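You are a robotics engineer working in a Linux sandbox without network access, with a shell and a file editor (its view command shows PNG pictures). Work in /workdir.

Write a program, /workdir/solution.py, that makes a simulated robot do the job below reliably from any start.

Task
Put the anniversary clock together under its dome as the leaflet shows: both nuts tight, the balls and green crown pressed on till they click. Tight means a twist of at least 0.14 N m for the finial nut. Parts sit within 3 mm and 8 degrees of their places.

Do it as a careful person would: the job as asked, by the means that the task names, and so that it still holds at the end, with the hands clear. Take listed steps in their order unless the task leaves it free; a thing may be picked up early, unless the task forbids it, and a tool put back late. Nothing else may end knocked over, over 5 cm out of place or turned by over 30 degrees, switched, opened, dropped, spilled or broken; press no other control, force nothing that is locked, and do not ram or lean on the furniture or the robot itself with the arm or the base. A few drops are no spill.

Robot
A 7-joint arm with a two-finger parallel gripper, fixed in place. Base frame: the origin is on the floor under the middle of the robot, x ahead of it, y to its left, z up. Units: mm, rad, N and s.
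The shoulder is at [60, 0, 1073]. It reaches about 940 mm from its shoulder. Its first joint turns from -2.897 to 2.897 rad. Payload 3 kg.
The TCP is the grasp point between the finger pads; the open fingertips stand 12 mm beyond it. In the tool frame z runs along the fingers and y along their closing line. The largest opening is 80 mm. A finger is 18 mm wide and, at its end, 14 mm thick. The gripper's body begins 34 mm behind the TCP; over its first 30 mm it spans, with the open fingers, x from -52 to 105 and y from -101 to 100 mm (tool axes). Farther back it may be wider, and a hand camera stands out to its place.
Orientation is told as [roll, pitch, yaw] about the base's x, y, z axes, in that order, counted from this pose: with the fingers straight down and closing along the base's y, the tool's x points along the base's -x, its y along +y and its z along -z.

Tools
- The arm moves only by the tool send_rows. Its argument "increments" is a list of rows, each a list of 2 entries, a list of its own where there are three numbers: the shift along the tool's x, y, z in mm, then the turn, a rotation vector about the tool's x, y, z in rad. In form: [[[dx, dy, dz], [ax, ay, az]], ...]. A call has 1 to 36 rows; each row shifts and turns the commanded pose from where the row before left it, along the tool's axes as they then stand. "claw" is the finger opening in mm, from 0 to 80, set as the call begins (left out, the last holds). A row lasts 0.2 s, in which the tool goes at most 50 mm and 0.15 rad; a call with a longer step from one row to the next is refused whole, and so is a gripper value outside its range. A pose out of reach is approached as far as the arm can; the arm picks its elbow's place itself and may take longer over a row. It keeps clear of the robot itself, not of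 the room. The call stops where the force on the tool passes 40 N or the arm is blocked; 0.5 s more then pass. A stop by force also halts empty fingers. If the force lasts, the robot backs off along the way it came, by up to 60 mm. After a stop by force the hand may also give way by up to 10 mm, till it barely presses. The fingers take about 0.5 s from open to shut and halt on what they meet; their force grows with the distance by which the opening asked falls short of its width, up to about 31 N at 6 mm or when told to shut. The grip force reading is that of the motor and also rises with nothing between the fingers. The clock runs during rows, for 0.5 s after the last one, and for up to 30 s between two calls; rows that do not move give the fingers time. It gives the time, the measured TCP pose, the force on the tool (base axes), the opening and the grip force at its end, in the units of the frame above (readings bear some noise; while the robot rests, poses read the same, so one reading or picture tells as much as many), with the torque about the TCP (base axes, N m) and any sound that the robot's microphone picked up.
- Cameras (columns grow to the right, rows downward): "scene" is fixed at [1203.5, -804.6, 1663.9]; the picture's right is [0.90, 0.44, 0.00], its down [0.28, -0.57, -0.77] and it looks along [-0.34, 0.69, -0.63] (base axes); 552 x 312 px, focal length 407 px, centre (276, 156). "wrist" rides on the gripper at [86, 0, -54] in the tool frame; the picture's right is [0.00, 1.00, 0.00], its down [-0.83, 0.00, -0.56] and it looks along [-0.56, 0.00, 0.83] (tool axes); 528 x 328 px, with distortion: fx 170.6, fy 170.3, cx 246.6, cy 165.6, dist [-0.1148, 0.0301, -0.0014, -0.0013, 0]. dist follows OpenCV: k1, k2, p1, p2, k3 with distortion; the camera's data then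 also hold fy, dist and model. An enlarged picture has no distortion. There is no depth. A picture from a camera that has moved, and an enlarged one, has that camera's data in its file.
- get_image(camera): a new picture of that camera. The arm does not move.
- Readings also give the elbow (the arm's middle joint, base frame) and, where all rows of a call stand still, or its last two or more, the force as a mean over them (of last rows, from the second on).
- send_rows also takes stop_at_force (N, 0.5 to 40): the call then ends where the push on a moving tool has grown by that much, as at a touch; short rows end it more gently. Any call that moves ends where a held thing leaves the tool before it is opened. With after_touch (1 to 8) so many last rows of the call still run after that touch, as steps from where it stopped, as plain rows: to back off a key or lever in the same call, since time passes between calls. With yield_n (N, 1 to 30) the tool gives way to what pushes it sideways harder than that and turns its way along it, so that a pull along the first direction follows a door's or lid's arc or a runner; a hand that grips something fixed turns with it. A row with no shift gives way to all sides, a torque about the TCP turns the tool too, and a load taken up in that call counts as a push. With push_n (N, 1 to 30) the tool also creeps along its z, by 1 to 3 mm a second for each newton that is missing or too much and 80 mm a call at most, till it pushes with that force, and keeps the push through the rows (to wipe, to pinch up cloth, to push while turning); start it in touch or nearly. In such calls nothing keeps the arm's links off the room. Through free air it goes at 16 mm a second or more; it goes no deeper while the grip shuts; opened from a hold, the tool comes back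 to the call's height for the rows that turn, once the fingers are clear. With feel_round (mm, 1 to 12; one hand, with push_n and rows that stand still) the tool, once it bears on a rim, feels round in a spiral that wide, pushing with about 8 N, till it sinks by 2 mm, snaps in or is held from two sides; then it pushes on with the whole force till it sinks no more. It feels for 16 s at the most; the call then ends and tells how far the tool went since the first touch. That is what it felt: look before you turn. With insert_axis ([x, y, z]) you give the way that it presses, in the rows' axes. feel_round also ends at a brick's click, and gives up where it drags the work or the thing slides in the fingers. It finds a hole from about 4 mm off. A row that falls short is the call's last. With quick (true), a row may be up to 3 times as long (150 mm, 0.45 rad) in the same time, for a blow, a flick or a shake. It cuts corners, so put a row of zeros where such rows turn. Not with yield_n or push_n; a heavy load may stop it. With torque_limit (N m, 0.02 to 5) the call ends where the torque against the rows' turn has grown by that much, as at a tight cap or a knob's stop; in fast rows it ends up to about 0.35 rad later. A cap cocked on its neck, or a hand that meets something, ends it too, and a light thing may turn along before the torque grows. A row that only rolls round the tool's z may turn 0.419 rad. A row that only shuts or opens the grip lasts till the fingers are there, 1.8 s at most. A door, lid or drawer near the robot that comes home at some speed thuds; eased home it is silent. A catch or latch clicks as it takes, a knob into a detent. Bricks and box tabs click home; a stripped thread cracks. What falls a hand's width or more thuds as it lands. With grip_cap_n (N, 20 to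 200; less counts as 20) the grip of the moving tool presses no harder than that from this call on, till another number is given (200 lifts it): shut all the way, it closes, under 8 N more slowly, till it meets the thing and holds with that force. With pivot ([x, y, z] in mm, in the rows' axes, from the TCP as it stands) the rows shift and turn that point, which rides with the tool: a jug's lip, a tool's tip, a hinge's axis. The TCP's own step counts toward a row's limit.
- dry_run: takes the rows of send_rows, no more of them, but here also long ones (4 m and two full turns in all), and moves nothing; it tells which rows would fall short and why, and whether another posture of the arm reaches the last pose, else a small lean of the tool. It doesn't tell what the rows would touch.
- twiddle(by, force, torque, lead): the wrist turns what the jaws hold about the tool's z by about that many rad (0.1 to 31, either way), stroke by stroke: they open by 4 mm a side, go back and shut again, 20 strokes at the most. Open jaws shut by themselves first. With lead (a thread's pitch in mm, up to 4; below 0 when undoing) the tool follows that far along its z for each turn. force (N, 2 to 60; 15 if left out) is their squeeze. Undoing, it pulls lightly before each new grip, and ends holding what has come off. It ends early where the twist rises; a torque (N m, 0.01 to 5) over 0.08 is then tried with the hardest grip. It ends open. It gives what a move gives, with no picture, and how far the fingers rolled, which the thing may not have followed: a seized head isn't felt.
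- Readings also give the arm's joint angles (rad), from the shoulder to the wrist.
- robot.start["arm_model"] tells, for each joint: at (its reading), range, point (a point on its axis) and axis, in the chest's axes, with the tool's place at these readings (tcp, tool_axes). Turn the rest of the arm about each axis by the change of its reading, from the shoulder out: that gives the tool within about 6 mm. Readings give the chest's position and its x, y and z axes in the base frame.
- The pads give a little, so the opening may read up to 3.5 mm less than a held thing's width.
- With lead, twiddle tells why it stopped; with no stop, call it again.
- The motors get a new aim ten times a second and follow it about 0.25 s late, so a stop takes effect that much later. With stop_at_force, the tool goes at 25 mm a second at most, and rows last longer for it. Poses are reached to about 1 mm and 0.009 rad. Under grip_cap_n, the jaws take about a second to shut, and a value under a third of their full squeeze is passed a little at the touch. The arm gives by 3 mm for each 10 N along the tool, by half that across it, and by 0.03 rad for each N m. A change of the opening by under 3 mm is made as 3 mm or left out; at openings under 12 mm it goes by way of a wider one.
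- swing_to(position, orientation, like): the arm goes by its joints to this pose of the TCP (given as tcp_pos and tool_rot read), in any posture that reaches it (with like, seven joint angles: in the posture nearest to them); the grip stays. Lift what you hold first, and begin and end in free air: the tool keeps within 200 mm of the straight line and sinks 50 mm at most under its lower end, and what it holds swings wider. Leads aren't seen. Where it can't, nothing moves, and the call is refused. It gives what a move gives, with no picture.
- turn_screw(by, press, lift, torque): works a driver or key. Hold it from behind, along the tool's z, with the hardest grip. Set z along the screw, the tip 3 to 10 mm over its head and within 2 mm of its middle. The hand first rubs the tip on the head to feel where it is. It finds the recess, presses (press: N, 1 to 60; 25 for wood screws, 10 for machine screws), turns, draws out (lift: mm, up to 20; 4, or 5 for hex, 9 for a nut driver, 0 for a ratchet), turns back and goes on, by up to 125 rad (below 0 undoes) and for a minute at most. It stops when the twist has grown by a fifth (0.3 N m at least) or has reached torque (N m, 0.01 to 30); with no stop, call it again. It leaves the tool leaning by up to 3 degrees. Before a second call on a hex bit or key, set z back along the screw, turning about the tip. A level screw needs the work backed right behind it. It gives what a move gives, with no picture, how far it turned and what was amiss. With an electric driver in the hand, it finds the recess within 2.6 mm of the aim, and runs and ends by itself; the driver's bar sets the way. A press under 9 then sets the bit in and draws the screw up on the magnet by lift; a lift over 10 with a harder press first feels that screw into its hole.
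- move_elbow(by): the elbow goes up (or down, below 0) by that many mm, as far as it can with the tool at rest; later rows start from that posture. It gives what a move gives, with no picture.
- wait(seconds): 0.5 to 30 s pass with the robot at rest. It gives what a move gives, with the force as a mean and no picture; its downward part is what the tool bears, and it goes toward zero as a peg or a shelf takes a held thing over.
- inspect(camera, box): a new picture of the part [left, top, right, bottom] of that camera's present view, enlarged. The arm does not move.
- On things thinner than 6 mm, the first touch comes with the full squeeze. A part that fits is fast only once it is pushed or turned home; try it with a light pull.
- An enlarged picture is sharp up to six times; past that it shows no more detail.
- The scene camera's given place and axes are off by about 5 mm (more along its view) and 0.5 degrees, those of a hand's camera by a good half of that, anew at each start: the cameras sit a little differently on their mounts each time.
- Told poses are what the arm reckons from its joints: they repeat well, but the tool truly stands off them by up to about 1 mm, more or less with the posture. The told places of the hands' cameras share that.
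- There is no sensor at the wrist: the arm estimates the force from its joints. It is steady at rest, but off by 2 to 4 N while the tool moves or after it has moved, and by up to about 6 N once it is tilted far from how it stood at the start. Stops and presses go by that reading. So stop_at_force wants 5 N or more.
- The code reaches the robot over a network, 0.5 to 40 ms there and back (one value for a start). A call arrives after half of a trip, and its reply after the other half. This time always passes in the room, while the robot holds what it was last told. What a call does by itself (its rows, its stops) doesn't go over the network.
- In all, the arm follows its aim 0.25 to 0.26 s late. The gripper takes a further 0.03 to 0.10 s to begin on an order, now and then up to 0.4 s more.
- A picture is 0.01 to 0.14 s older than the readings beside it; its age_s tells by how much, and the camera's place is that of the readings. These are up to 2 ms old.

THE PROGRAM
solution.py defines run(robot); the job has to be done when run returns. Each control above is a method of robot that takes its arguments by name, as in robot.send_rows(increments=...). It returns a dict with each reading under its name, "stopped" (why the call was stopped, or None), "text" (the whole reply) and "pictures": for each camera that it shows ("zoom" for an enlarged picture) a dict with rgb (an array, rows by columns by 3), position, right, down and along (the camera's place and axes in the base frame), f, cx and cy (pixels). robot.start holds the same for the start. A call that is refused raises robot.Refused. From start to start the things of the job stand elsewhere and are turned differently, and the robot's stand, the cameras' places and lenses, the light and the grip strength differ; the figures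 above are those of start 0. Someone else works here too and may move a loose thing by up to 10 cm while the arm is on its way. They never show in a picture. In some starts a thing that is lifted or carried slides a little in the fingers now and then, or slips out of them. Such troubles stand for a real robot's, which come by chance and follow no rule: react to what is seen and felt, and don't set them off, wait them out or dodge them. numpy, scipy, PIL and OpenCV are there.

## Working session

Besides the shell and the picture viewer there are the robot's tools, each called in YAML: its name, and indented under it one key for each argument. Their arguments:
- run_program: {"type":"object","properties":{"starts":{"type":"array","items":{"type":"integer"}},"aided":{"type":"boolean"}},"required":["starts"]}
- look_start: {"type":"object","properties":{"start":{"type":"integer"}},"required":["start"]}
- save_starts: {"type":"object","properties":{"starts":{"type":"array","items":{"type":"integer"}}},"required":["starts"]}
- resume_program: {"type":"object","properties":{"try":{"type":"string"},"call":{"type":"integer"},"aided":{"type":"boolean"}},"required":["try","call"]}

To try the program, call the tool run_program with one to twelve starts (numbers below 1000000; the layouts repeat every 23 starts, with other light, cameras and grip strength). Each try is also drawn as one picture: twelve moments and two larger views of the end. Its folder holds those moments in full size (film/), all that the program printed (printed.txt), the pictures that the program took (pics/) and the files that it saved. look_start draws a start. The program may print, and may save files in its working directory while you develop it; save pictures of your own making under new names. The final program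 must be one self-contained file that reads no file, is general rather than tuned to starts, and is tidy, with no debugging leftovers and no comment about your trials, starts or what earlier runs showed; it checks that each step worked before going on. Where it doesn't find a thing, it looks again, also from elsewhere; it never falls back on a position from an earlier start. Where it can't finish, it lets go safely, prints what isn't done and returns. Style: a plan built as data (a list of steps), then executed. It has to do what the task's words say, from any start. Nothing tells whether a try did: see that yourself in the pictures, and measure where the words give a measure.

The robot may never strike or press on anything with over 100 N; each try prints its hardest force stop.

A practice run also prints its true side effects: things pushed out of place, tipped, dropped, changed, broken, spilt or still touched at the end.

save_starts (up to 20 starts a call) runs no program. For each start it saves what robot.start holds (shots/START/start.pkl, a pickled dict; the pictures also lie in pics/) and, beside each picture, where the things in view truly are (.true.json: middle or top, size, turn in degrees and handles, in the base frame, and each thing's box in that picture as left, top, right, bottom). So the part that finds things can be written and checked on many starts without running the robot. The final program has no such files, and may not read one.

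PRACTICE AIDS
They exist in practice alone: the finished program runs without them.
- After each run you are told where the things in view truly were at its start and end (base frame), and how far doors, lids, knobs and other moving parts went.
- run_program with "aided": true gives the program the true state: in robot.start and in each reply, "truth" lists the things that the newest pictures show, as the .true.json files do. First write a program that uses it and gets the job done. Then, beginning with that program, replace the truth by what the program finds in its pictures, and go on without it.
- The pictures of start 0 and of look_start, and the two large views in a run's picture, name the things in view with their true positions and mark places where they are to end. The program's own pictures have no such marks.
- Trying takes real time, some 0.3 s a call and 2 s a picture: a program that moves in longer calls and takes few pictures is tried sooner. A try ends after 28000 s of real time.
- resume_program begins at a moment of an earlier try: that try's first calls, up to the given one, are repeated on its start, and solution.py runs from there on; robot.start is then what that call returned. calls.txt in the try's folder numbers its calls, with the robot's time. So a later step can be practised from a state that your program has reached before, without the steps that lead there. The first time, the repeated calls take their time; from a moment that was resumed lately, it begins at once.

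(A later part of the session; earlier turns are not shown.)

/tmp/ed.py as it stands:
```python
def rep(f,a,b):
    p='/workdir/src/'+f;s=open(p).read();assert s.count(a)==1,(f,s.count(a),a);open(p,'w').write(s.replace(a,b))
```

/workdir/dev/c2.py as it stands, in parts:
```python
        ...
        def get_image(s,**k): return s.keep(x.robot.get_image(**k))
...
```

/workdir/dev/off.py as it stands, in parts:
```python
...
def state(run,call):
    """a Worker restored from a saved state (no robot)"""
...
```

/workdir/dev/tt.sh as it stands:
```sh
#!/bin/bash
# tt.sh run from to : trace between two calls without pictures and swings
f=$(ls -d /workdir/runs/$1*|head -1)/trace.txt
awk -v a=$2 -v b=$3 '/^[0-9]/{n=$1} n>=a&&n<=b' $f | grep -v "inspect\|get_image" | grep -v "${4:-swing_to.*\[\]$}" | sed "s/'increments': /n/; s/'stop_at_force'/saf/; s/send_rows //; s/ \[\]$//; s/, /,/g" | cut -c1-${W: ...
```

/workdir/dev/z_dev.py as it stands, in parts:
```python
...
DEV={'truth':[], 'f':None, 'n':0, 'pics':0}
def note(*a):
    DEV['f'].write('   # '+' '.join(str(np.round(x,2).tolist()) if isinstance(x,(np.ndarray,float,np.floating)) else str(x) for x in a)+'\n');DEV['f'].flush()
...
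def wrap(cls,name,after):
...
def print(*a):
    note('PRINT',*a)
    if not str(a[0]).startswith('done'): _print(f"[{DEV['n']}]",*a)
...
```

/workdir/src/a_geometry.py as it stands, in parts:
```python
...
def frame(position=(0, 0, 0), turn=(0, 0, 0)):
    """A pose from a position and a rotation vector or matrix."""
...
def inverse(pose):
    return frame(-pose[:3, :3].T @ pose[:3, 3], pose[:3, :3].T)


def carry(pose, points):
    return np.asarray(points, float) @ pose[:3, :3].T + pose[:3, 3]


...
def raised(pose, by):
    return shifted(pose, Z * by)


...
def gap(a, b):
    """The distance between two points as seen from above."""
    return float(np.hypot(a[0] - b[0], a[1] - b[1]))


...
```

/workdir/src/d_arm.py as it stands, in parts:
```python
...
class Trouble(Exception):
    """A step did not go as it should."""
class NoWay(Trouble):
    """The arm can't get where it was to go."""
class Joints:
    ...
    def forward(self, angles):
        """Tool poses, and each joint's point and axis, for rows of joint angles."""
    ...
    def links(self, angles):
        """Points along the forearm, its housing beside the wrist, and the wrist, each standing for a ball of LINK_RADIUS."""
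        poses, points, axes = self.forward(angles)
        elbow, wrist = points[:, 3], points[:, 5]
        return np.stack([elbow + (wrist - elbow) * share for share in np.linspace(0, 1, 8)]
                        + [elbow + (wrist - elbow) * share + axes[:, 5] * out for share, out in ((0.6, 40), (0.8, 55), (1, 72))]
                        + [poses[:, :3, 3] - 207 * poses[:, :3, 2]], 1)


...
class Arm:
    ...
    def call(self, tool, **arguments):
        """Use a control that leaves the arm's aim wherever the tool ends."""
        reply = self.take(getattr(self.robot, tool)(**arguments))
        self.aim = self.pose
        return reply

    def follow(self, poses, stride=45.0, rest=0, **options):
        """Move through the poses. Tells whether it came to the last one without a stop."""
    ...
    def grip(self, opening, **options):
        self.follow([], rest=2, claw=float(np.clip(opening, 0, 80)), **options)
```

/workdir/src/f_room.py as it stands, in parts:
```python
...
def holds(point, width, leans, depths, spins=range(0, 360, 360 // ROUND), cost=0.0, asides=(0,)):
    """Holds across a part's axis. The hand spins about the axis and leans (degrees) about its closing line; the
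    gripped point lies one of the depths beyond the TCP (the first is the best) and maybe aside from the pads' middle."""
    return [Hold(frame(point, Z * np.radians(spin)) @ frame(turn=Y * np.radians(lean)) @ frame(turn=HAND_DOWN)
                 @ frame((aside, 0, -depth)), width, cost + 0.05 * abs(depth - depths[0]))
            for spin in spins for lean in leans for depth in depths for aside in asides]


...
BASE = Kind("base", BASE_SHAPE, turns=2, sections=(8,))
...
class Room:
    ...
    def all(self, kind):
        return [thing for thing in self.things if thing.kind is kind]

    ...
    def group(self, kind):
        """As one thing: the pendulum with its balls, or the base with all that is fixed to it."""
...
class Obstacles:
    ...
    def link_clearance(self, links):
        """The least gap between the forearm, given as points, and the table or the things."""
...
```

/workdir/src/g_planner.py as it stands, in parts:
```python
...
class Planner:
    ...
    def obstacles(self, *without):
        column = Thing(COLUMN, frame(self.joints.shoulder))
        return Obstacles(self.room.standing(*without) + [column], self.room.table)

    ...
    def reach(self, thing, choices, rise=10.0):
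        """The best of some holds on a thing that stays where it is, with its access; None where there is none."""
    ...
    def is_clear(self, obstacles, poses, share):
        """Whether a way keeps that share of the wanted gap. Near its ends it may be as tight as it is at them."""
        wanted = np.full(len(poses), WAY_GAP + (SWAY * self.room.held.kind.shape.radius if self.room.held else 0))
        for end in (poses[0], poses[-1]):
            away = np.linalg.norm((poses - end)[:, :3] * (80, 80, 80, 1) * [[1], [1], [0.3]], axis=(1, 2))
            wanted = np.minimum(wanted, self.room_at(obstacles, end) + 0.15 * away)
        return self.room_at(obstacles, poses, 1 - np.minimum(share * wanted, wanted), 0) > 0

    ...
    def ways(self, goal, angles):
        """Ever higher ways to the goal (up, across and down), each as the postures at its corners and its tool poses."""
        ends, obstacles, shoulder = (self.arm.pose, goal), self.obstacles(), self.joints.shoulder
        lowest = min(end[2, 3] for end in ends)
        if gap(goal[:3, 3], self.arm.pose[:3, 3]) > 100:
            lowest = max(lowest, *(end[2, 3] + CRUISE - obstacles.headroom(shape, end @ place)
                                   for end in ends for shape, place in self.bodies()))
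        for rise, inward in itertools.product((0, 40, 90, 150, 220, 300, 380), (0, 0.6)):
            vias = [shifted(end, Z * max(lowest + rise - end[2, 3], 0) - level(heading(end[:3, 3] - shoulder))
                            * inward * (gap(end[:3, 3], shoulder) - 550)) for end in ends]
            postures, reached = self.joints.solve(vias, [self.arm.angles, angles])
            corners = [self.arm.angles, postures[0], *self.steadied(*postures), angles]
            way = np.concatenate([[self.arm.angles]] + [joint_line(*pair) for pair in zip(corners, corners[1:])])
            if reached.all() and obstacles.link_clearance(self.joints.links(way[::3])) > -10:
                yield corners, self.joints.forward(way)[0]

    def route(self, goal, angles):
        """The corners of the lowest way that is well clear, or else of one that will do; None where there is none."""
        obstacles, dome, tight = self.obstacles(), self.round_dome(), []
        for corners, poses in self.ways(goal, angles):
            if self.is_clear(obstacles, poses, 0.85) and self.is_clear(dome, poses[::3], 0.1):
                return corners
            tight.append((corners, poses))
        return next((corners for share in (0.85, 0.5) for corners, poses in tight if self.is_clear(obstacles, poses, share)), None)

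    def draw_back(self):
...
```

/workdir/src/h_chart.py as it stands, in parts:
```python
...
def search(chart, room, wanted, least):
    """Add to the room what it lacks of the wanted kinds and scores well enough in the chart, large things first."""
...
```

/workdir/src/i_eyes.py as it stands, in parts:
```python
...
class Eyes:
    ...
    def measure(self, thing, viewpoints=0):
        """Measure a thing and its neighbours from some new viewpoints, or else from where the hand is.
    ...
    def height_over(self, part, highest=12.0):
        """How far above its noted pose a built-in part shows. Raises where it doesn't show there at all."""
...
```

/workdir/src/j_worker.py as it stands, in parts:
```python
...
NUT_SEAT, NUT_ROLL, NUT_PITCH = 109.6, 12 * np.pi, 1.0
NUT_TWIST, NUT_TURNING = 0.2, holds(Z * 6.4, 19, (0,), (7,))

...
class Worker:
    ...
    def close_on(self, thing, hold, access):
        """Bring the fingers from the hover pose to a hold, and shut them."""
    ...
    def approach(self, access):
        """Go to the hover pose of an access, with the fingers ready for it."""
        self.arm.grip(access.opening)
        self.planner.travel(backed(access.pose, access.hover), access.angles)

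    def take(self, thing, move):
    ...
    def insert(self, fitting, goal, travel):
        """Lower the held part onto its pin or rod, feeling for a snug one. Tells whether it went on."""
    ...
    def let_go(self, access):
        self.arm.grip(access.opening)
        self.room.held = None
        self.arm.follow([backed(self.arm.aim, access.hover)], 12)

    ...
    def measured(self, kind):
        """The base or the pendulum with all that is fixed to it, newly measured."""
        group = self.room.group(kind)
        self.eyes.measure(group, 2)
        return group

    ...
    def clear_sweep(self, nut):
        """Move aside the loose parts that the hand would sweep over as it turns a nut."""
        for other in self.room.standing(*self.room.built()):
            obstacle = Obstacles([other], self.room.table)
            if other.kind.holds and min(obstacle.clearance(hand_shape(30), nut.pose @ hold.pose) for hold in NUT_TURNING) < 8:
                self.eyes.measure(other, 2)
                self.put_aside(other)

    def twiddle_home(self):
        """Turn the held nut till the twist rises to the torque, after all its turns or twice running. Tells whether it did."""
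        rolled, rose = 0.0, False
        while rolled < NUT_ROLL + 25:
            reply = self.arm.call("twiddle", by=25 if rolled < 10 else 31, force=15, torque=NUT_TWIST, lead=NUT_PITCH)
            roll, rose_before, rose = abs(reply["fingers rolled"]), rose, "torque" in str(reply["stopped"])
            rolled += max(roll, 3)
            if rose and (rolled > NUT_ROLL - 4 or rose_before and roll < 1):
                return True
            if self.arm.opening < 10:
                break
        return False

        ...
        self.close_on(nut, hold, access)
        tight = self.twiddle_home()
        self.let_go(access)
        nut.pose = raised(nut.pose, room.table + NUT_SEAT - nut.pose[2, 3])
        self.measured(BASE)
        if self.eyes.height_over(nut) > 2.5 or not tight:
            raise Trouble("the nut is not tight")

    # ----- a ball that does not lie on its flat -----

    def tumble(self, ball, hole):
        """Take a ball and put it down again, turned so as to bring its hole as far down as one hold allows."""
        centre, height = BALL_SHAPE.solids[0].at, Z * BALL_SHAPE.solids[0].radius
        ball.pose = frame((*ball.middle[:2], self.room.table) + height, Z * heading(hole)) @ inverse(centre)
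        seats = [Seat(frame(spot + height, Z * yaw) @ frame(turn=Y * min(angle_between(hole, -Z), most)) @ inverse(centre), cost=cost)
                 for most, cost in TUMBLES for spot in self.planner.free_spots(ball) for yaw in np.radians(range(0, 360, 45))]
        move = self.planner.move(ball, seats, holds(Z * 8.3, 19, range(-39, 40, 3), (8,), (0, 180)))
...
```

```bash
cd /workdir && W=420 dev/tt.sh 047_start75 836 844; grep -l crack runs/0[34]*/trace.txt; grep -h "^[0-9]* twiddle" runs/04[4-7]*/trace.txt | sed "s/'force': 15, 'torque': 0.2, 'lead': 1.0//; s/the twist at the wrist rose to the torque asked for/TW/; s/fingers rolled//" | awk '{$6="";print}' | cut -c1-190 | grep -v "strokes: 7'\]$" | head -70
```

```text
   # update base 1 True [0.78] [418.84,529.07,739.58] ERR [-0.2,0.1,-0.9] tilt 0/0 yaw 110/-70.0
837 {n3} -> 1155.8 [434.9,484.3,893.0] [0.001,0.004,1.138] F[-0.4,1.0,0.6] w32.5
838 {n9,saf: 8.0} -> 1158.2 [435.5,484.2,867.0] [0.001,0.004,1.138] F[-1.9,1.5,0.9] w32.5
839 {n2,'claw': 0.0} -> 1159.3 [435.2,484.3,867.2] [0.001,0.004,1.138] F[-2.8,1.9,1.3] w17.4
840 twiddle {'by': 25,'force': 15,'torque': 0.2,'lead': 1.0} -> 1219.2 [434.5,483.0,863.3] [0.001,0.003,-1.318] F[-2.7,0.8,1.2] w28.3 ['fingers rolled: 18.151','strokes: 7']
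841 twiddle {'by': 31,'force': 15,'torque': 0.2,'lead': 1.0} -> 1239.1 [434.8,482.9,862.6] [-0.003,0.004,1.82] F[-2.4,1.6,0.4] w28.3 ['stopped: the force on the tool passed its limit at 40 N (the readings are from after the stop); the commanded pose is now the measured one','fingers rolled: 3.142','strokes: 2']
842 twiddle {'by': 31,'force': 15,'torque': 0.2,'lead': 1.0} -> 1308.5 [434.6,481.7,862.6] [-0.004,0.007,1.85] F[-0.7,1.8,0.3] w28.3 ['fingers rolled: 16.458','strokes: 8','stopped: the twist at the wrist rose to the torque asked for']
843 {n2,'claw': 33.0} -> 1309.7 [434.6,481.7,862.6] [-0.004,0.007,1.85] F[-0.7,1.8,0.3] w33.4
844 {n6} -> 1311.4 [434.1,482.0,933.0] [-0.002,0.007,1.848] F[-2.0,-0.3,-0.4] w33.4
807 twiddle {'by': 25, }  1141.7 [674.0, 187.8, 865.0] [-0.005, 0.007, -2.009] F[-0.7, -0.5, 0.1] w28.4 [': 20.769', 'strokes: 8']
808 twiddle {'by': 31, }  1201.8 [673.7, 187.6, 862.3] [0.0, 0.012, -2.019] F[-0.6, 0.4, -1.1] w28.4 [': 15.708', 'strokes: 6']
809 twiddle {'by': 31, }  1223.2 [673.8, 187.3, 862.4] [0.001, -0.007, -0.115] F[-0.7, -0.8, 0.3] w28.4 [': 1.117', 'strokes: 3', 'stopped: TW']
873 twiddle {'by': 31, }  1439.3 [611.0, 261.6, 862.6] [0.007, 0.007, 0.302] F[0.1, 0.6, -0.5] w28.6 [': 17.628', 'strokes: 8', 'stopped: TW']
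2164 twiddle {'by': 31, }  2391.3 [460.4, 538.7, 862.4] [-0.002, -0.002, -1.293] F[-0.4, 1.1, -0.7] w28.4 [': 15.708', 'strokes: 8']
2165 twiddle {'by': 31, }  2414.0 [460.2, 539.0, 862.4] [0.0, -0.002, 0.902] F[0.0, 0.6, -1.6] w28.4 [': 1.763', 'strokes: 3', 'stopped: TW']
2222 twiddle {'by': 31, }  2618.4 [525.8, 467.7, 862.7] [0.003, 0.01, 0.88] F[0.3, 0.0, -1.0] w29.2 [': 17.122', 'strokes: 8', 'stopped: TW']
615 twiddle {'by': 31, }  968.0 [516.5, 450.3, 861.6] [0.0, 0.02, 0.574] F[0.1, 1.9, 0.2] w28.2 [': 17.802', 'strokes: 9', 'stopped: TW']
675 twiddle {'by': 31, }  1172.7 [582.2, 378.6, 861.9] [-0.003, 0.023, 0.783] F[1.4, 1.6, -0.9] w28.6 [': 16.912', 'strokes: 8', 'stopped: TW']
622 twiddle {'by': 31, }  954.6 [446.7, 486.7, 864.2] [0.002, 0.021, 0.628] F[1.4, 0.5, -1.7] w28.1 [': 17.558', 'strokes: 8', 'stopped: TW']
713 twiddle {'by': 31, }  1209.5 [511.6, 558.1, 862.5] [-0.003, 0.0, 0.614] F[1.2, -1.2, -0.5] w27.7 [': 17.802', 'strokes: 8', 'stopped: TW']
783 twiddle {'by': 31, }  1167.5 [549.6, 129.5, 863.2] [0.0, 0.008, 0.408] F[-1.3, 2.6, -1.3] w28.3 [': 17.802', 'strokes: 9', 'stopped: TW']
869 twiddle {'by': 31, }  1414.1 [464.3, 84.5, 862.6] [0.0, -0.002, -1.531] F[0.4, 2.7, -2.3] w29.4 [': 15.708', 'strokes: 6']
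870 twiddle {'by': 31, }  1436.5 [464.2, 83.8, 862.7] [0.0, 0.0, 0.361] F[-1.1, 1.2, -0.7] w28.6 [': 1.763', 'strokes: 3', 'stopped: TW']
641 twiddle {'by': 31, }  1039.0 [565.4, 261.7, 868.9] [0.0, 0.022, -1.923] F[-0.2, -0.5, 1.1] w29.3 [': 15.708', 'strokes: 6']
642 twiddle {'by': 31, }  1060.8 [565.1, 261.2, 870.0] [-0.005, -0.017, 1.073] F[-0.4, -0.4, 1.1] w28.1 [': 0.977', 'strokes: 2', 'stopped: TW']
700 twiddle {'by': 31, }  1277.0 [634.8, 194.2, 870.3] [0.003, -0.007, 0.059] F[0.6, 0.0, 0.6] w29.0 [': 17.802', 'strokes: 8', 'stopped: TW']
902 twiddle {'by': 25, }  1318.4 [673.8, 188.4, 866.9] [0.002, 0.009, -2.002] F[0.5, 1.5, -0.7] w29.2 [': 20.769', 'strokes: 8']
903 twiddle {'by': 31, }  1399.9 [673.1, 187.5, 864.9] [0.0, -0.011, 0.679] F[-1.0, 0.5, 1.1] w28.1 [': 16.912', 'strokes: 9', 'stopped: TW']
969 twiddle {'by': 31, }  1619.0 [610.8, 262.0, 863.5] [0.0, -0.002, 0.401] F[0.7, 0.1, -1.4] w28.1 [': 17.366', 'strokes: 9', 'stopped: TW']
585 twiddle {'by': 31, }  913.3 [460.3, 537.7, 863.0] [0.0, -0.018, 0.38] F[-0.4, -2.9, -1.8] w28.3 [': 17.82', 'strokes: 8', 'stopped: TW']
655 twiddle {'by': 31, }  1150.1 [527.0, 465.1, 863.0] [0.0, -0.009, 1.227] F[0.9, -1.7, -2.8] w28.3 [': 2.251', 'strokes: 3', 'stopped: TW']
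657 twiddle {'by': 31, }  1034.5 [581.7, 376.7, 862.7] [0.0, 0.014, -0.284] F[-1.8, -0.2, -0.6] w28.5 [': 18.256', 'strokes: 8', 'stopped: TW']
731 twiddle {'by': 31, }  1261.2 [516.6, 448.7, 862.4] [0.0, 0.014, 0.719] F[-1.9, 1.3, 0.7] w28.2 [': 17.226', 'strokes: 9', 'stopped: TW']
1305 twiddle {'by': 31, }  2090.7 [455.5, 590.5, 864.4] [0.005, 0.005, 0.675] F[2.5, -1.7, 1.8] w28.4 [': 17.802', 'strokes: 8', 'stopped: TW']
1379 twiddle {'by': 31, }  2342.8 [527.4, 654.5, 863.5] [-0.002, -0.007, 0.332] F[1.2, -0.4, -1.3] w29.6 [': 18.256', 'strokes: 8', 'stopped: TW']
519 twiddle {'by': 31, }  888.8 [446.8, 488.1, 861.9] [0.0, 0.0, 0.548] F[-0.7, -1.1, 0.3] w28.3 [': 16.808', 'strokes: 8', 'stopped: TW']
571 twiddle {'by': 31, }  1103.8 [512.4, 558.6, 862.0] [0.0, -0.01, 0.436] F[-1.1, -0.5, -0.5] w28.3 [': 17.82', 'strokes: 8', 'stopped: TW']
736 twiddle {'by': 31, }  1213.1 [695.3, 311.7, 862.5] [-0.002, 0.007, -1.185] F[-1.3, 0.0, -0.5] w28.1 [': 18.326', 'strokes: 8', 'stopped: TW']
814 twiddle {'by': 31, }  1453.9 [745.1, 228.4, 863.1] [-0.003, 0.012, 0.536] F[-0.1, 0.0, 1.1] w28.1 [': 17.174', 'strokes: 8', 'stopped: TW']
617 twiddle {'by': 31, }  990.3 [240.1, 486.6, 858.2] [0.012, 0.021, 0.85] F[0.0, -0.9, -1.2] w0.0 [': 12.217', 'strokes: 5', 'stopped: the grip shut on nothing']
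644 twiddle {'by': 25, }  1050.3 [251.6, 506.0, 862.5] [0.0, -0.007, 0.483] F[1.0, -0.1, -0.8] w29.2 [': 5.515', 'strokes: 4', 'stopped: TW']
645 twiddle {'by': 25, }  1082.3 [251.6, 505.2, 862.6] [0.0, -0.002, 1.995] F[1.5, 0.1, 1.5] w28.2 [': 1.588', 'strokes: 5', 'stopped: TW']
646 twiddle {'by': 25, }  1092.7 [251.6, 505.2, 862.6] [-0.002, -0.002, 1.981] F[1.2, 0.6, -0.3] w28.2 [': 0.017', 'strokes: 2', 'stopped: TW']
727 twiddle {'by': 31, }  1350.7 [347.5, 493.3, 862.4] [0.004, -0.005, 0.906] F[-1.1, -1.2, -0.3] w28.6 [': 1.763', 'strokes: 3', 'stopped: TW']
1015 twiddle {'by': 31, }  1600.1 [575.0, 148.7, 864.5] [0.003, 0.007, -0.702] F[0.7, -1.0, -1.5] w30.2 [': 18.256', 'strokes: 8', 'stopped: TW']
1077 twiddle {'by': 31, }  1820.1 [584.9, 245.2, 865.7] [0.004, 0.012, -0.789] F[0.7, -0.6, -0.7] w28.1 [': 18.239', 'strokes: 8', 'stopped: TW']
841 twiddle {'by': 31, }  1239.1 [434.8, 482.9, 862.6] [-0.003, 0.004, 1.82] F[-2.4, 1.6, 0.4] w28.3 ['stopped: the force on the tool passed its limit at 40 N (the readings are from after th
842 twiddle {'by': 31, }  1308.5 [434.6, 481.7, 862.6] [-0.004, 0.007, 1.85] F[-0.7, 1.8, 0.3] w28.3 [': 16.458', 'strokes: 8', 'stopped: TW']
993 twiddle {'by': 31, }  1631.8 [401.3, 573.7, 862.9] [0.0, -0.009, 0.189] F[-1.9, 1.3, -0.1] w28.3 [': 17.802', 'strokes: 8', 'stopped: TW']
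554 twiddle {'by': 31, }  908.8 [213.1, 383.3, 863.5] [0.002, -0.004, 1.143] F[1.6, -0.5, -1.0] w28.4 [': 18.239', 'strokes: 8', 'stopped: TW']
609 twiddle {'by': 31, }  1131.9 [211.3, 479.0, 863.1] [0.002, -0.014, 1.283] F[-0.1, 1.3, 0.1] w27.8 [': 17.628', 'strokes: 8', 'stopped: TW']
580 twiddle {'by': 31, }  905.4 [449.1, 400.8, 862.5] [0.001, -0.002, 0.557] F[0.4, 1.2, 0.4] w27.7 [': 17.471', 'strokes: 8', 'stopped: TW']
643 twiddle {'by': 31, }  1124.7 [508.9, 324.6, 862.4] [0.0, 0.0, 0.38] F[0.8, -0.1, 0.9] w28.4 [': 17.628', 'strokes: 8', 'stopped: TW']
```

```bash
cd /workdir && cat > dev/nuts.py <<'EOF'
import glob,re,sys
for f in sorted(glob.glob('/workdir/runs/0*/trace.txt')):
    if int(f.split('/')[-2][:3])<int(sys.argv[1]): continue
    out=[];base=None;first=None;tw=0;roll=0
    for l in open(f):
        m=re.search(r'yaw \S+/(\S+)',l)
        if '===== ' in l: first=None;roll=0
        if 'update base' in l and m: base=float(m[1])
        if 'insert -> True nut' in l: first=(last,base)
        if '# lower' in l and m: last=float(m[1])
        r=re.search(r'fingers rolled: ([\d.-]+)',l)
        if r: roll+=abs(float(r[1]))
        if 'height nut' in l and m:
            cur=(float(m[1]),base)
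            if roll==0: first2=cur
        if 'done: screw nut' in l and first:
            d=lambda a:((a[0]-a[1])-(cur[0]-cur[1])+180)%360-180
            out.append(f'{d(first):.0f}/{d(first2):.0f} ({roll:.1f})')
    print(f.split('/')[-2],out)
EOF
python3 dev/nuts.py 41
```

```text
041_start0 ['10/11 (37.6)', '7/7 (36.9)']
041_start11 ['9/9 (38.2)', '10/8 (37.9)']
041_start13 ['8/7 (38.0)', '9/8 (38.0)']
041_start14 ['8/8 (38.0)', '9/8 (38.1)']
041_start6 ['24/25 (38.0)', '8/8 (38.0)']
041_start9 ['9/7 (37.6)', '10/10 (38.2)']
042_start12 ['27/27 (38.4)', '7/7 (37.8)']
042_start16 []
042_start17 ['7/8 (37.4)', '35/36 (38.2)']
042_start19 ['8/9 (38.1)', '11/11 (37.9)']
042_start29 ['9/8 (37.8)', '9/9 (37.8)']
042_start43 ['10/12 (38.1)', '7/7 (38.1)']
043_start16 ['6/7 (37.8)', '7/7 (37.8)']
043_start24 ['7/8 (38.1)', '11/10 (37.7)']
043_start30 ['27/27 (38.2)', '12/12 (37.8)']
043_start33 []
043_start38 ['11/11 (45.1)', '-1/0 (38.0)']
043_start41 ['7/7 (38.0)', '8/7 (38.1)']
044_start25 ['9/7 (37.6)', '12/14 (38.2)']
044_start26 ['26/34 (37.5)', '7/6 (37.4)']
044_start27 ['9/9 (38.0)', '6/6 (37.3)']
044_start33 ['8/8 (37.8)', '7/7 (37.9)']
044_start44 ['12/12 (37.9)', '19/19 (37.5)']
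044_start45 []
046_start45 ['4/0 (37.5)', '6/6 (38.4)']
046_start71 ['9/10 (37.7)', '11/13 (38.0)']
046_start72 ['9/8 (37.9)', '9/8 (37.2)']
046_start73 ['9/10 (38.2)', '10/9 (37.5)']
046_start76 ['10/7 (37.7)', '5/5 (37.8)']
046_start79 ['20/21 (37.1)', '7/7 (37.9)']
047_start69 ['9/10 (37.7)', '8/7 (37.6)']
047_start70 ['13/13 (39.9)', '11/11 (38.1)']
047_start74 ['8/8 (38.3)', '11/21 (38.1)']
047_start75 ['8/11 (37.8)', '7/7 (37.3)']
047_start77 ['15/12 (38.3)', '19/21 (37.9)']
047_start78 ['9/6 (37.7)', '6/5 (38.0)']
```

```bash
cd /workdir && cat > solution.py <<'EOF'
import numpy as np
Z=[[0,0,0],[0,0,0]]
def run(robot):
    def truth():
        T=robot.get_image(camera='wrist')['truth']
        n=min([t for t in T if t['name']=='finial nut'],key=lambda t:np.hypot(t['centre'][0]-449,t['centre'][1]-400));b=[t for t in T if t['name']=='clock base'][0]
        return f"nut {n['yaw']} base {b['yaw']} rel {n['yaw']-b['yaw']} {b['centre'][:2]}"
    print('start',truth(),robot.start['joint angles'][6])
    for k in range(2):
        r=robot.twiddle(by=1,force=15,torque=0.2,lead=1);print('tw.2',r['fingers rolled'],r['strokes'],r['stopped'],truth(),r['joint angles'][6])
    r=robot.send_rows(increments=[Z]*5,claw=0);print('shut',r['grip_force'],r['grip_width'],r['wrist_torque'],truth())
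    r=robot.send_rows(increments=[[[0,0,0],[0,0,-0.05]]]*10+[Z]*2);print('undone',r['wrist_torque'],truth())
    y0=r['tool_rot'][2]
    for k in range(28):
        r=robot.send_rows(increments=[[[0,0,0],[0,0,0.035]]]+[Z]*3)
        print(round(np.degrees(y0-r['tool_rot'][2]),1),r['wrist_torque'][2],r['grip_width'],r.get('heard',''),truth())
    r=robot.send_rows(increments=[Z]*4,claw=30);print('open',r['wrist_torque'],truth())
    for t in (0.2,0.26,0.32,0.45):
        r=robot.twiddle(by=1,force=15,torque=t,lead=1);print('tw',t,r['fingers rolled'],r['strokes'],r['stopped'],r.get('heard',''),truth())
EOF
sed -n '578,582p' runs/047_start78/calls.txt
```

```text
578 770.6 s send_rows
579 831.6 s twiddle
580 905.4 s twiddle
581 906.5 s send_rows
582 908.2 s send_rows
```

resume_program:
  try: "047_start78"
  call: 580
  aided: true

```text
start 78: the program ran to its end; ended at 1019 s after 75 calls; force stops 0; side effects: none; picture: runs/048_start78/film.png
truly, at the start (base frame, mm): clock base middle [479.0, 362.0, 801.0], turned -52.0 degrees; pendulum middle [529.0, 575.0, 769.0], turned 142.0 degrees; pillar foot middle [339.0, 450.0, 757.0], turned -170.0 degrees; clock pillar middle [222.0, 528.0, 771.0], turned -104.0 degrees; pillar foot middle [599.0, 445.0, 746.0], turned -115.0 degrees; clock pillar middle [371.0, 429.0, 771.0], turned -146.0 degrees; clock platform middle [723.0, 402.0, 747.0], turned -50.0 degrees; clock movement middle [638.0, 314.0, 781.0], turned -101.0 degrees; glass dome middle [902.0, 320.0, 860.0], turned -34.0 degrees; pendulum ball middle [406.0, 622.0, 749.0], turned 166.0 degrees; pendulum ball middle [295.0, 398.0, 749.0], turned 56.0 degrees; pendulum ball middle [587.0, 608.0, 749.0], turned 18.0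 degrees; pendulum ball middle [316.0, 651.0, 749.0], turned -12.0 degrees; finial nut middle [686.0, 109.0, 749.0], turned -85.0 degrees; finial nut middle [546.0, 164.0, 749.0], turned -79.0 degrees; clock crown middle [635.0, 507.0, 748.0], turned -144.0 degrees
truly, at the end (base frame, mm): clock base middle [478.0, 363.0, 801.0], turned -52.0 degrees; pendulum middle [479.0, 363.0, 804.0], turned -141.0 degrees; pillar foot middle [508.0, 325.0, 777.0], turned 168.0 degrees; clock pillar middle [508.0, 325.0, 814.0], turned -141.0 degrees; pillar foot middle [448.0, 401.0, 777.0], turned -105.0 degrees; clock pillar middle [449.0, 401.0, 814.0], turned -164.0 degrees; clock platform middle [478.0, 362.0, 852.0], turned -52.0 degrees; clock movement middle [638.0, 314.0, 781.0], turned -101.0 degrees; glass dome middle [902.0, 320.0, 860.0], turned -34.0 degrees; pendulum ball middle [495.0, 343.0, 789.0], turned -125.0 degrees; pendulum ball middle [462.0, 383.0, 789.0], turned 123.0 degrees; pendulum ball middle [458.0, 347.0, 789.0], turned 12.0 degrees; pendulum ball middle [499.0, 380.0, 789.0], turned -34.0 degrees; finial nut middle [449.0, 401.0, 865.0], turned 98.0 degrees; finial nut middle [546.0, 164.0, 749.0], turned -79.0 degrees; clock crown middle [635.0, 507.0, 748.0], turned -144.0 degrees
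start nut 104.0 base -52.0 rel 156.0 [479.0, 363.0] 0.213
tw.2 0.995 1 None nut 104.0 base -52.0 rel 156.0 [479.0, 363.0] 1.19
tw.2 0.995 2 None nut 104.0 base -52.0 rel 156.0 [479.0, 363.0] 1.649
shut 32.1 17.2 [0.13, 0.12, -0.05] nut 104.0 base -52.0 rel 156.0 [479.0, 363.0]
undone [-0.12, -0.16, -0.03] nut 133.0 base -52.0 rel 185.0 [479.0, 363.0]
1.9 -0.04 17.2  nut 131.0 base -52.0 rel 183.0 [479.0, 363.0]
4.1 -0.01 17.2  nut 129.0 base -52.0 rel 181.0 [479.0, 363.0]
5.8 -0.05 17.2  nut 127.0 base -52.0 rel 179.0 [479.0, 363.0]
8.1 0.08 17.2  nut 125.0 base -52.0 rel 177.0 [479.0, 363.0]
10.2 0.12 17.2  nut 123.0 base -52.0 rel 175.0 [479.0, 363.0]
12.1 0.07 17.2  nut 121.0 base -52.0 rel 173.0 [479.0, 363.0]
14.0 0.06 17.2  nut 120.0 base -52.0 rel 172.0 [479.0, 363.0]
15.9 0.06 17.2  nut 118.0 base -52.0 rel 170.0 [479.0, 363.0]
18.0 0.05 17.2  nut 116.0 base -52.0 rel 168.0 [479.0, 363.0]
20.1 0.04 17.2  nut 114.0 base -52.0 rel 166.0 [479.0, 363.0]
21.9 0.05 17.2  nut 112.0 base -52.0 rel 164.0 [479.0, 363.0]
23.8 0.16 17.2  nut 111.0 base -52.0 rel 163.0 [479.0, 363.0]
25.8 0.08 17.2  nut 109.0 base -52.0 rel 161.0 [479.0, 363.0]
28.1 0.15 17.2  nut 107.0 base -52.0 rel 159.0 [479.0, 363.0]
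29.9 0.16 17.2  nut 106.0 base -52.0 rel 158.0 [479.0, 363.0]
32.0 0.24 17.2  nut 104.0 base -52.0 rel 156.0 [479.0, 363.0]
33.7 0.18 17.2  nut 102.0 base -52.0 rel 154.0 [479.0, 363.0]
35.9 0.26 17.2  nut 101.0 base -52.0 rel 153.0 [479.0, 363.0]
37.6 0.28 17.2  nut 99.0 base -52.0 rel 151.0 [479.0, 363.0]
39.8 0.16 17.4  nut 99.0 base -52.0 rel 151.0 [479.0, 363.0]
41.7 0.21 17.6  nut 99.0 base -52.0 rel 151.0 [479.0, 363.0]
43.8 0.3 17.8  nut 99.0 base -52.0 rel 151.0 [479.0, 363.0]
46.2 0.19 17.9  nut 99.0 base -52.0 rel 151.0 [479.0, 363.0]
47.8 0.17 18.0  nut 99.0 base -52.0 rel 151.0 [479.0, 363.0]
50.0 0.13 18.1  nut 98.0 base -52.0 rel 150.0 [479.0, 363.0]
52.0 0.02 18.2  nut 98.0 base -52.0 rel 150.0 [479.0, 363.0]
54.3 -0.04 18.2  nut 98.0 base -52.0 rel 150.0 [479.0, 363.0]
56.3 -0.01 18.2  nut 98.0 base -52.0 rel 150.0 [479.0, 363.0]
open [0.08, 0.12, -0.11] nut 98.0 base -52.0 rel 150.0 [479.0, 363.0]
tw 0.2 0.995 1 None  nut 98.0 base -52.0 rel 150.0 [479.0, 363.0]
tw 0.26 0.995 1 None  nut 98.0 base -52.0 rel 150.0 [478.0, 363.0]
tw 0.32 0.995 1 None  nut 98.0 base -52.0 rel 150.0 [478.0, 363.0]
tw 0.45 0.995 1 None  nut 98.0 base -52.0 rel 150.0 [478.0, 363.0]
```

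```bash
cd /workdir
cat > /tmp/e5.py <<'EOF'
exec(open('/tmp/ed.py').read())
s=open('/workdir/src/j_worker.py').read()
a=s.index('    def twiddle_home(self):');b=s.index('    # ----- a ball that does not lie on its flat')
new='''    def grasp_nut(self, nut):
        """Shut the fingers on a nut from above, with the wrist free to roll on. Tells the access that was used."""
        postures = self.planner.postures([nut.pose @ hold.pose for hold in NUT_TURNING])[0]
        found = self.planner.reach(nut, [hold for hold, angles in zip(NUT_TURNING, postures)
                                         if angles[6] < self.arm.joints.high[6] - FIRM_STROKE - 0.1])
        if found is None:
            raise NoWay("there is no way to turn the nut")
        hold, access = found
        self.approach(access)
        self.eyes.measure(self.room.group(BASE))
        self.close_on(nut, hold, access)
        return access

    def twiddle_home(self):
        """Turn the held nut till the twist rises, after all its turns or twice running."""
        rolled, rose = 0.0, False
        while rolled < NUT_ROLL + 6 and self.arm.opening > 10:
            reply = self.arm.call("twiddle", by=25 if rolled < 10 else 31, force=15, torque=NUT_TWIST, lead=NUT_PITCH)
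            roll, rose_before, rose = abs(reply["fingers rolled"]), rose, "torque" in str(reply["stopped"])
            rolled += max(roll, 3)
            if rose and (rolled > NUT_ROLL - 4 or rose_before):
                return

    def wrench(self):
        """Turn the held nut on with the hardest grip. Tells whether it stood so firm that its corners forced
        the fingers apart, which takes well over the twist that counts as tight."""
        openings = [self.arm.opening]
        for rolled in np.linspace(0, FIRM_STROKE, 13)[1:]:
            if not self.arm.follow([self.arm.aim @ frame(turn=Z * FIRM_STROKE / 12)], rest=1):
                return False
            openings.append(self.arm.opening)
            if rolled > 0.45 and np.ptp(openings) < 0.15:
                return False
        return (openings - np.minimum.accumulate(openings)).max() > 0.35

    def screw_down(self, nut):
        """Run a nut down its rod from above, and draw it tight."""
        self.clear_sweep(nut)
        self.measured(BASE)
        nut.pose = raised(nut.pose, self.eyes.height_over(nut, 8))
        access = self.grasp_nut(nut)
        self.twiddle_home()
        self.let_go(access)
        nut.pose = raised(nut.pose, self.room.table + NUT_SEAT - nut.pose[2, 3])
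        self.measured(BASE)
        if self.eyes.height_over(nut) > 2.5:
            raise Trouble("the nut did not run down")
        access = self.grasp_nut(nut)
        tight = self.wrench()
        self.let_go(access)
        if not tight:
            raise Trouble("the nut is not tight")

'''
open('/workdir/src/j_worker.py','w').write(s[:a]+new+s[b:])
rep('j_worker.py','NUT_TWIST, NUT_TURNING = 0.2, holds(Z * 6.4, 19, (0,), (7,))','NUT_TWIST, FIRM_STROKE = 0.2, 1.2\nNUT_TURNING = holds(Z * 6.4, 19, (0,), (7,))')
rep('d_arm.py','''                        + [poses[:, :3, 3] - 207 * poses[:, :3, 2]], 1)''','''                        + [(wrist + points[:, 6] - 100 * poses[:, :3, 2]) / 2]
                        + [poses[:, :3, 3] - back * poses[:, :3, 2] for back in (207, 230)], 1)''')
rep('g_planner.py','''        """Ever higher ways to the goal (up, across and down), each as the postures at its corners and its tool poses."""''','''        """Ever higher ways to the goal (up, across and down), each as the postures at its corners, its tool poses,
        and whether it leaves the forearm room enough, or as much as at its ends."""''')
rep('g_planner.py','''        lowest = min(end[2, 3] for end in ends)
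''','''        lowest = min(end[2, 3] for end in ends)
        enough = min(obstacles.link_clearance(self.joints.links([self.arm.angles, angles])) - 2, 10)
''')
rep('g_planner.py','''            if reached.all() and obstacles.link_clearance(self.joints.links(way[::3])) > -10:
                yield corners, self.joints.forward(way)[0]
''','''            room = obstacles.link_clearance(self.joints.links(way[::2]))
            if reached.all() and room > -10:
                yield corners, self.joints.forward(way)[0], room > enough
''')
rep('g_planner.py','''        for corners, poses in self.ways(goal, angles):
            if self.is_clear(obstacles, poses, 0.85) and self.is_clear(dome, poses[::3], 0.1):
                return corners
            tight.append((corners, poses))
        return next((corners for share in (0.85, 0.5) for corners, poses in tight if self.is_clear(obstacles, poses, share)), None)
''','''        for corners, poses, roomy in self.ways(goal, angles):
            if roomy and self.is_clear(obstacles, poses, 0.85) and self.is_clear(dome, poses[::3], 0.1):
                return corners
            tight.append((corners, poses, roomy))
        tight.sort(key=lambda way: not way[2])
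        return next((corners for share in (0.85, 0.5) for corners, poses, _ in tight if self.is_clear(obstacles, poses, share)), None)
''')
EOF
python3 /tmp/e5.py; cat >> dev/z_dev.py <<'EOF'
def _after_wrench(s,r,t):
    s.camera.take();n=min([x for x in DEV['truth'] if x['name']=='finial nut'] or [None],key=lambda x:x and gap(x['centre'],s.arm.pose[:3,3]));b=[x for x in DEV['truth'] if x['name']=='clock base']
    note('wrench',r,'nutyaw',n and n['yaw'],'baseyaw',b and b[0]['yaw'])
wrap(Worker,'wrench',_after_wrench)
EOF
cat > dev/r4.py <<'EOF'
import sys;sys.path.insert(0,'/workdir/dev')
from off import *
w=state('047_start77',539);a=w.arm.angles
P,pts,ax=w.arm.joints.forward(a);print(carry(inverse(P[0]),w.arm.joints.links(a)[0]).round(), carry(inverse(P[0]),pts[0]).round())
print(w.planner.obstacles().link_clearance(w.arm.joints.links(a)))
EOF
OMP_NUM_THREADS=1 python3 dev/r4.py; sed -n '/def take/,/^    def /p' src/e_camera.py
```

```text
[[ 386. -257.  -96.]
 [ 342. -225. -112.]
 [ 298. -194. -128.]
 [ 255. -162. -144.]
 [ 211. -131. -160.]
 [ 167.  -99. -175.]
 [ 124.  -68. -191.]
 [  80.  -37. -207.]
 [ 219.  -88. -163.]
 [ 164.  -31. -185.]
 [ 110.   29. -207.]
 [  40.  -18. -204.]
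 [   0.    0. -207.]
 [   0.    0. -230.]] [[ 186. -480.   34.]
 [ 186. -480.   34.]
 [ 436. -315.  -66.]
 [ 386. -257.  -96.]
 [  80.  -37. -207.]
 [  80.  -37. -207.]
 [  -0.    0. -100.]]
-21.19641665332
    def take(self, box=None):
        """The whole picture, or a box of it enlarged."""
        if box is None:
            picture = self.robot.get_image(camera="wrist")["pictures"]["wrist"]
        else:
            picture = self.robot.inspect(camera="wrist", box=[int(edge) for edge in box])["pictures"]["zoom"]
        view = View(picture, self.error)
        if box is None:
            self.mounts.append(inverse(self.arm.pose) @ view.told)
        tool = self.tool_in(view)
        view.screens = [(PALM, tool)] + [(finger, tool @ frame(Y * side * self.arm.opening / 2))
                                         for side, finger in FINGERS.items()]
        return view

    def pixels_from(self, tool, points):
```

```bash
cd /workdir && ls && ls src dev && wc -l src/*.py && cat dev/build.sh && ls runs | tail -20
```

```text
__pycache__
dev
mont.py
pics
runs
shots
show_truth.py
solution.py
src
start0
tr.py
dev:
aid.py
b1.py
b2.py
b3.py
b4.py
bare46.npy
bare47.npy
bare48.npy
bare49.npy
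bare50.npy
bare51.npy
bare52.npy
bare53.npy
bare54.npy
bare55.npy
bare56.npy
bare57.npy
bare58.npy
bare59.npy
bare60.npy
bare61.npy
bare62.npy
bare63.npy
bare64.npy
bare65.npy
bare66.npy
bare67.npy
bare68.npy
build.sh
c1.py
c2.py
d1.py
d2.py
d3.py
d4.py
d5.py
data.py
e1.py
e2.py
e3.py
e4.py
e5.py
found46.pkl
found47.pkl
found48.pkl
found49.pkl
found50.pkl
found51.pkl
found52.pkl
found53.pkl
found54.pkl
found55.pkl
found56.pkl
found57.pkl
found58.pkl
found59.pkl
found60.pkl
found61.pkl
found62.pkl
found63.pkl
found64.pkl
found65.pkl
found66.pkl
found67.pkl
found68.pkl
h1.py
h2.py
h3.py
m1.py
m10.py
m11.py
m12.py
m13.py
m14.py
m15.py
m16.py
m17.py
m18.py
m2.py
m3.py
m4.py
m5.py
m6.py
m7.py
m8.py
m9.py
nuts.py
off.py
p007.pkl
p008.pkl
p008b.pkl
r1.py
r2.py
r3.py
r4.py
resume.py
slips.py
sub.py
t1.py
t2.py
t3.py
t4.py
t5.py
t6.py
t7.py
t8.py
tt.sh
x1.py
x2.py
x3.py
x4.py
xlib.py
z_dev.py
z_exp.py

src:
a_geometry.py
b_parts.py
c_vision.py
d_arm.py
e_camera.py
f_room.py
g_planner.py
h_chart.py
i_eyes.py
j_worker.py
y_plan.py
   309 src/a_geometry.py
    88 src/b_parts.py
   250 src/c_vision.py
   167 src/d_arm.py
    87 src/e_camera.py
   225 src/f_room.py
   301 src/g_planner.py
   213 src/h_chart.py
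   259 src/i_eyes.py
   487 src/j_worker.py
    62 src/y_plan.py
  2448 total
#!/bin/bash
# build.sh [extra files]: concatenates src into solution.py
cd /workdir; cat src/[a-z]_*.py "$@" > solution.py; python3 -m py_compile solution.py
044_start25
044_start26
044_start27
044_start33
044_start44
044_start45
045_start25
046_start45
046_start71
046_start72
046_start73
046_start76
046_start79
047_start69
047_start70
047_start74
047_start75
047_start77
047_start78
048_start78
```

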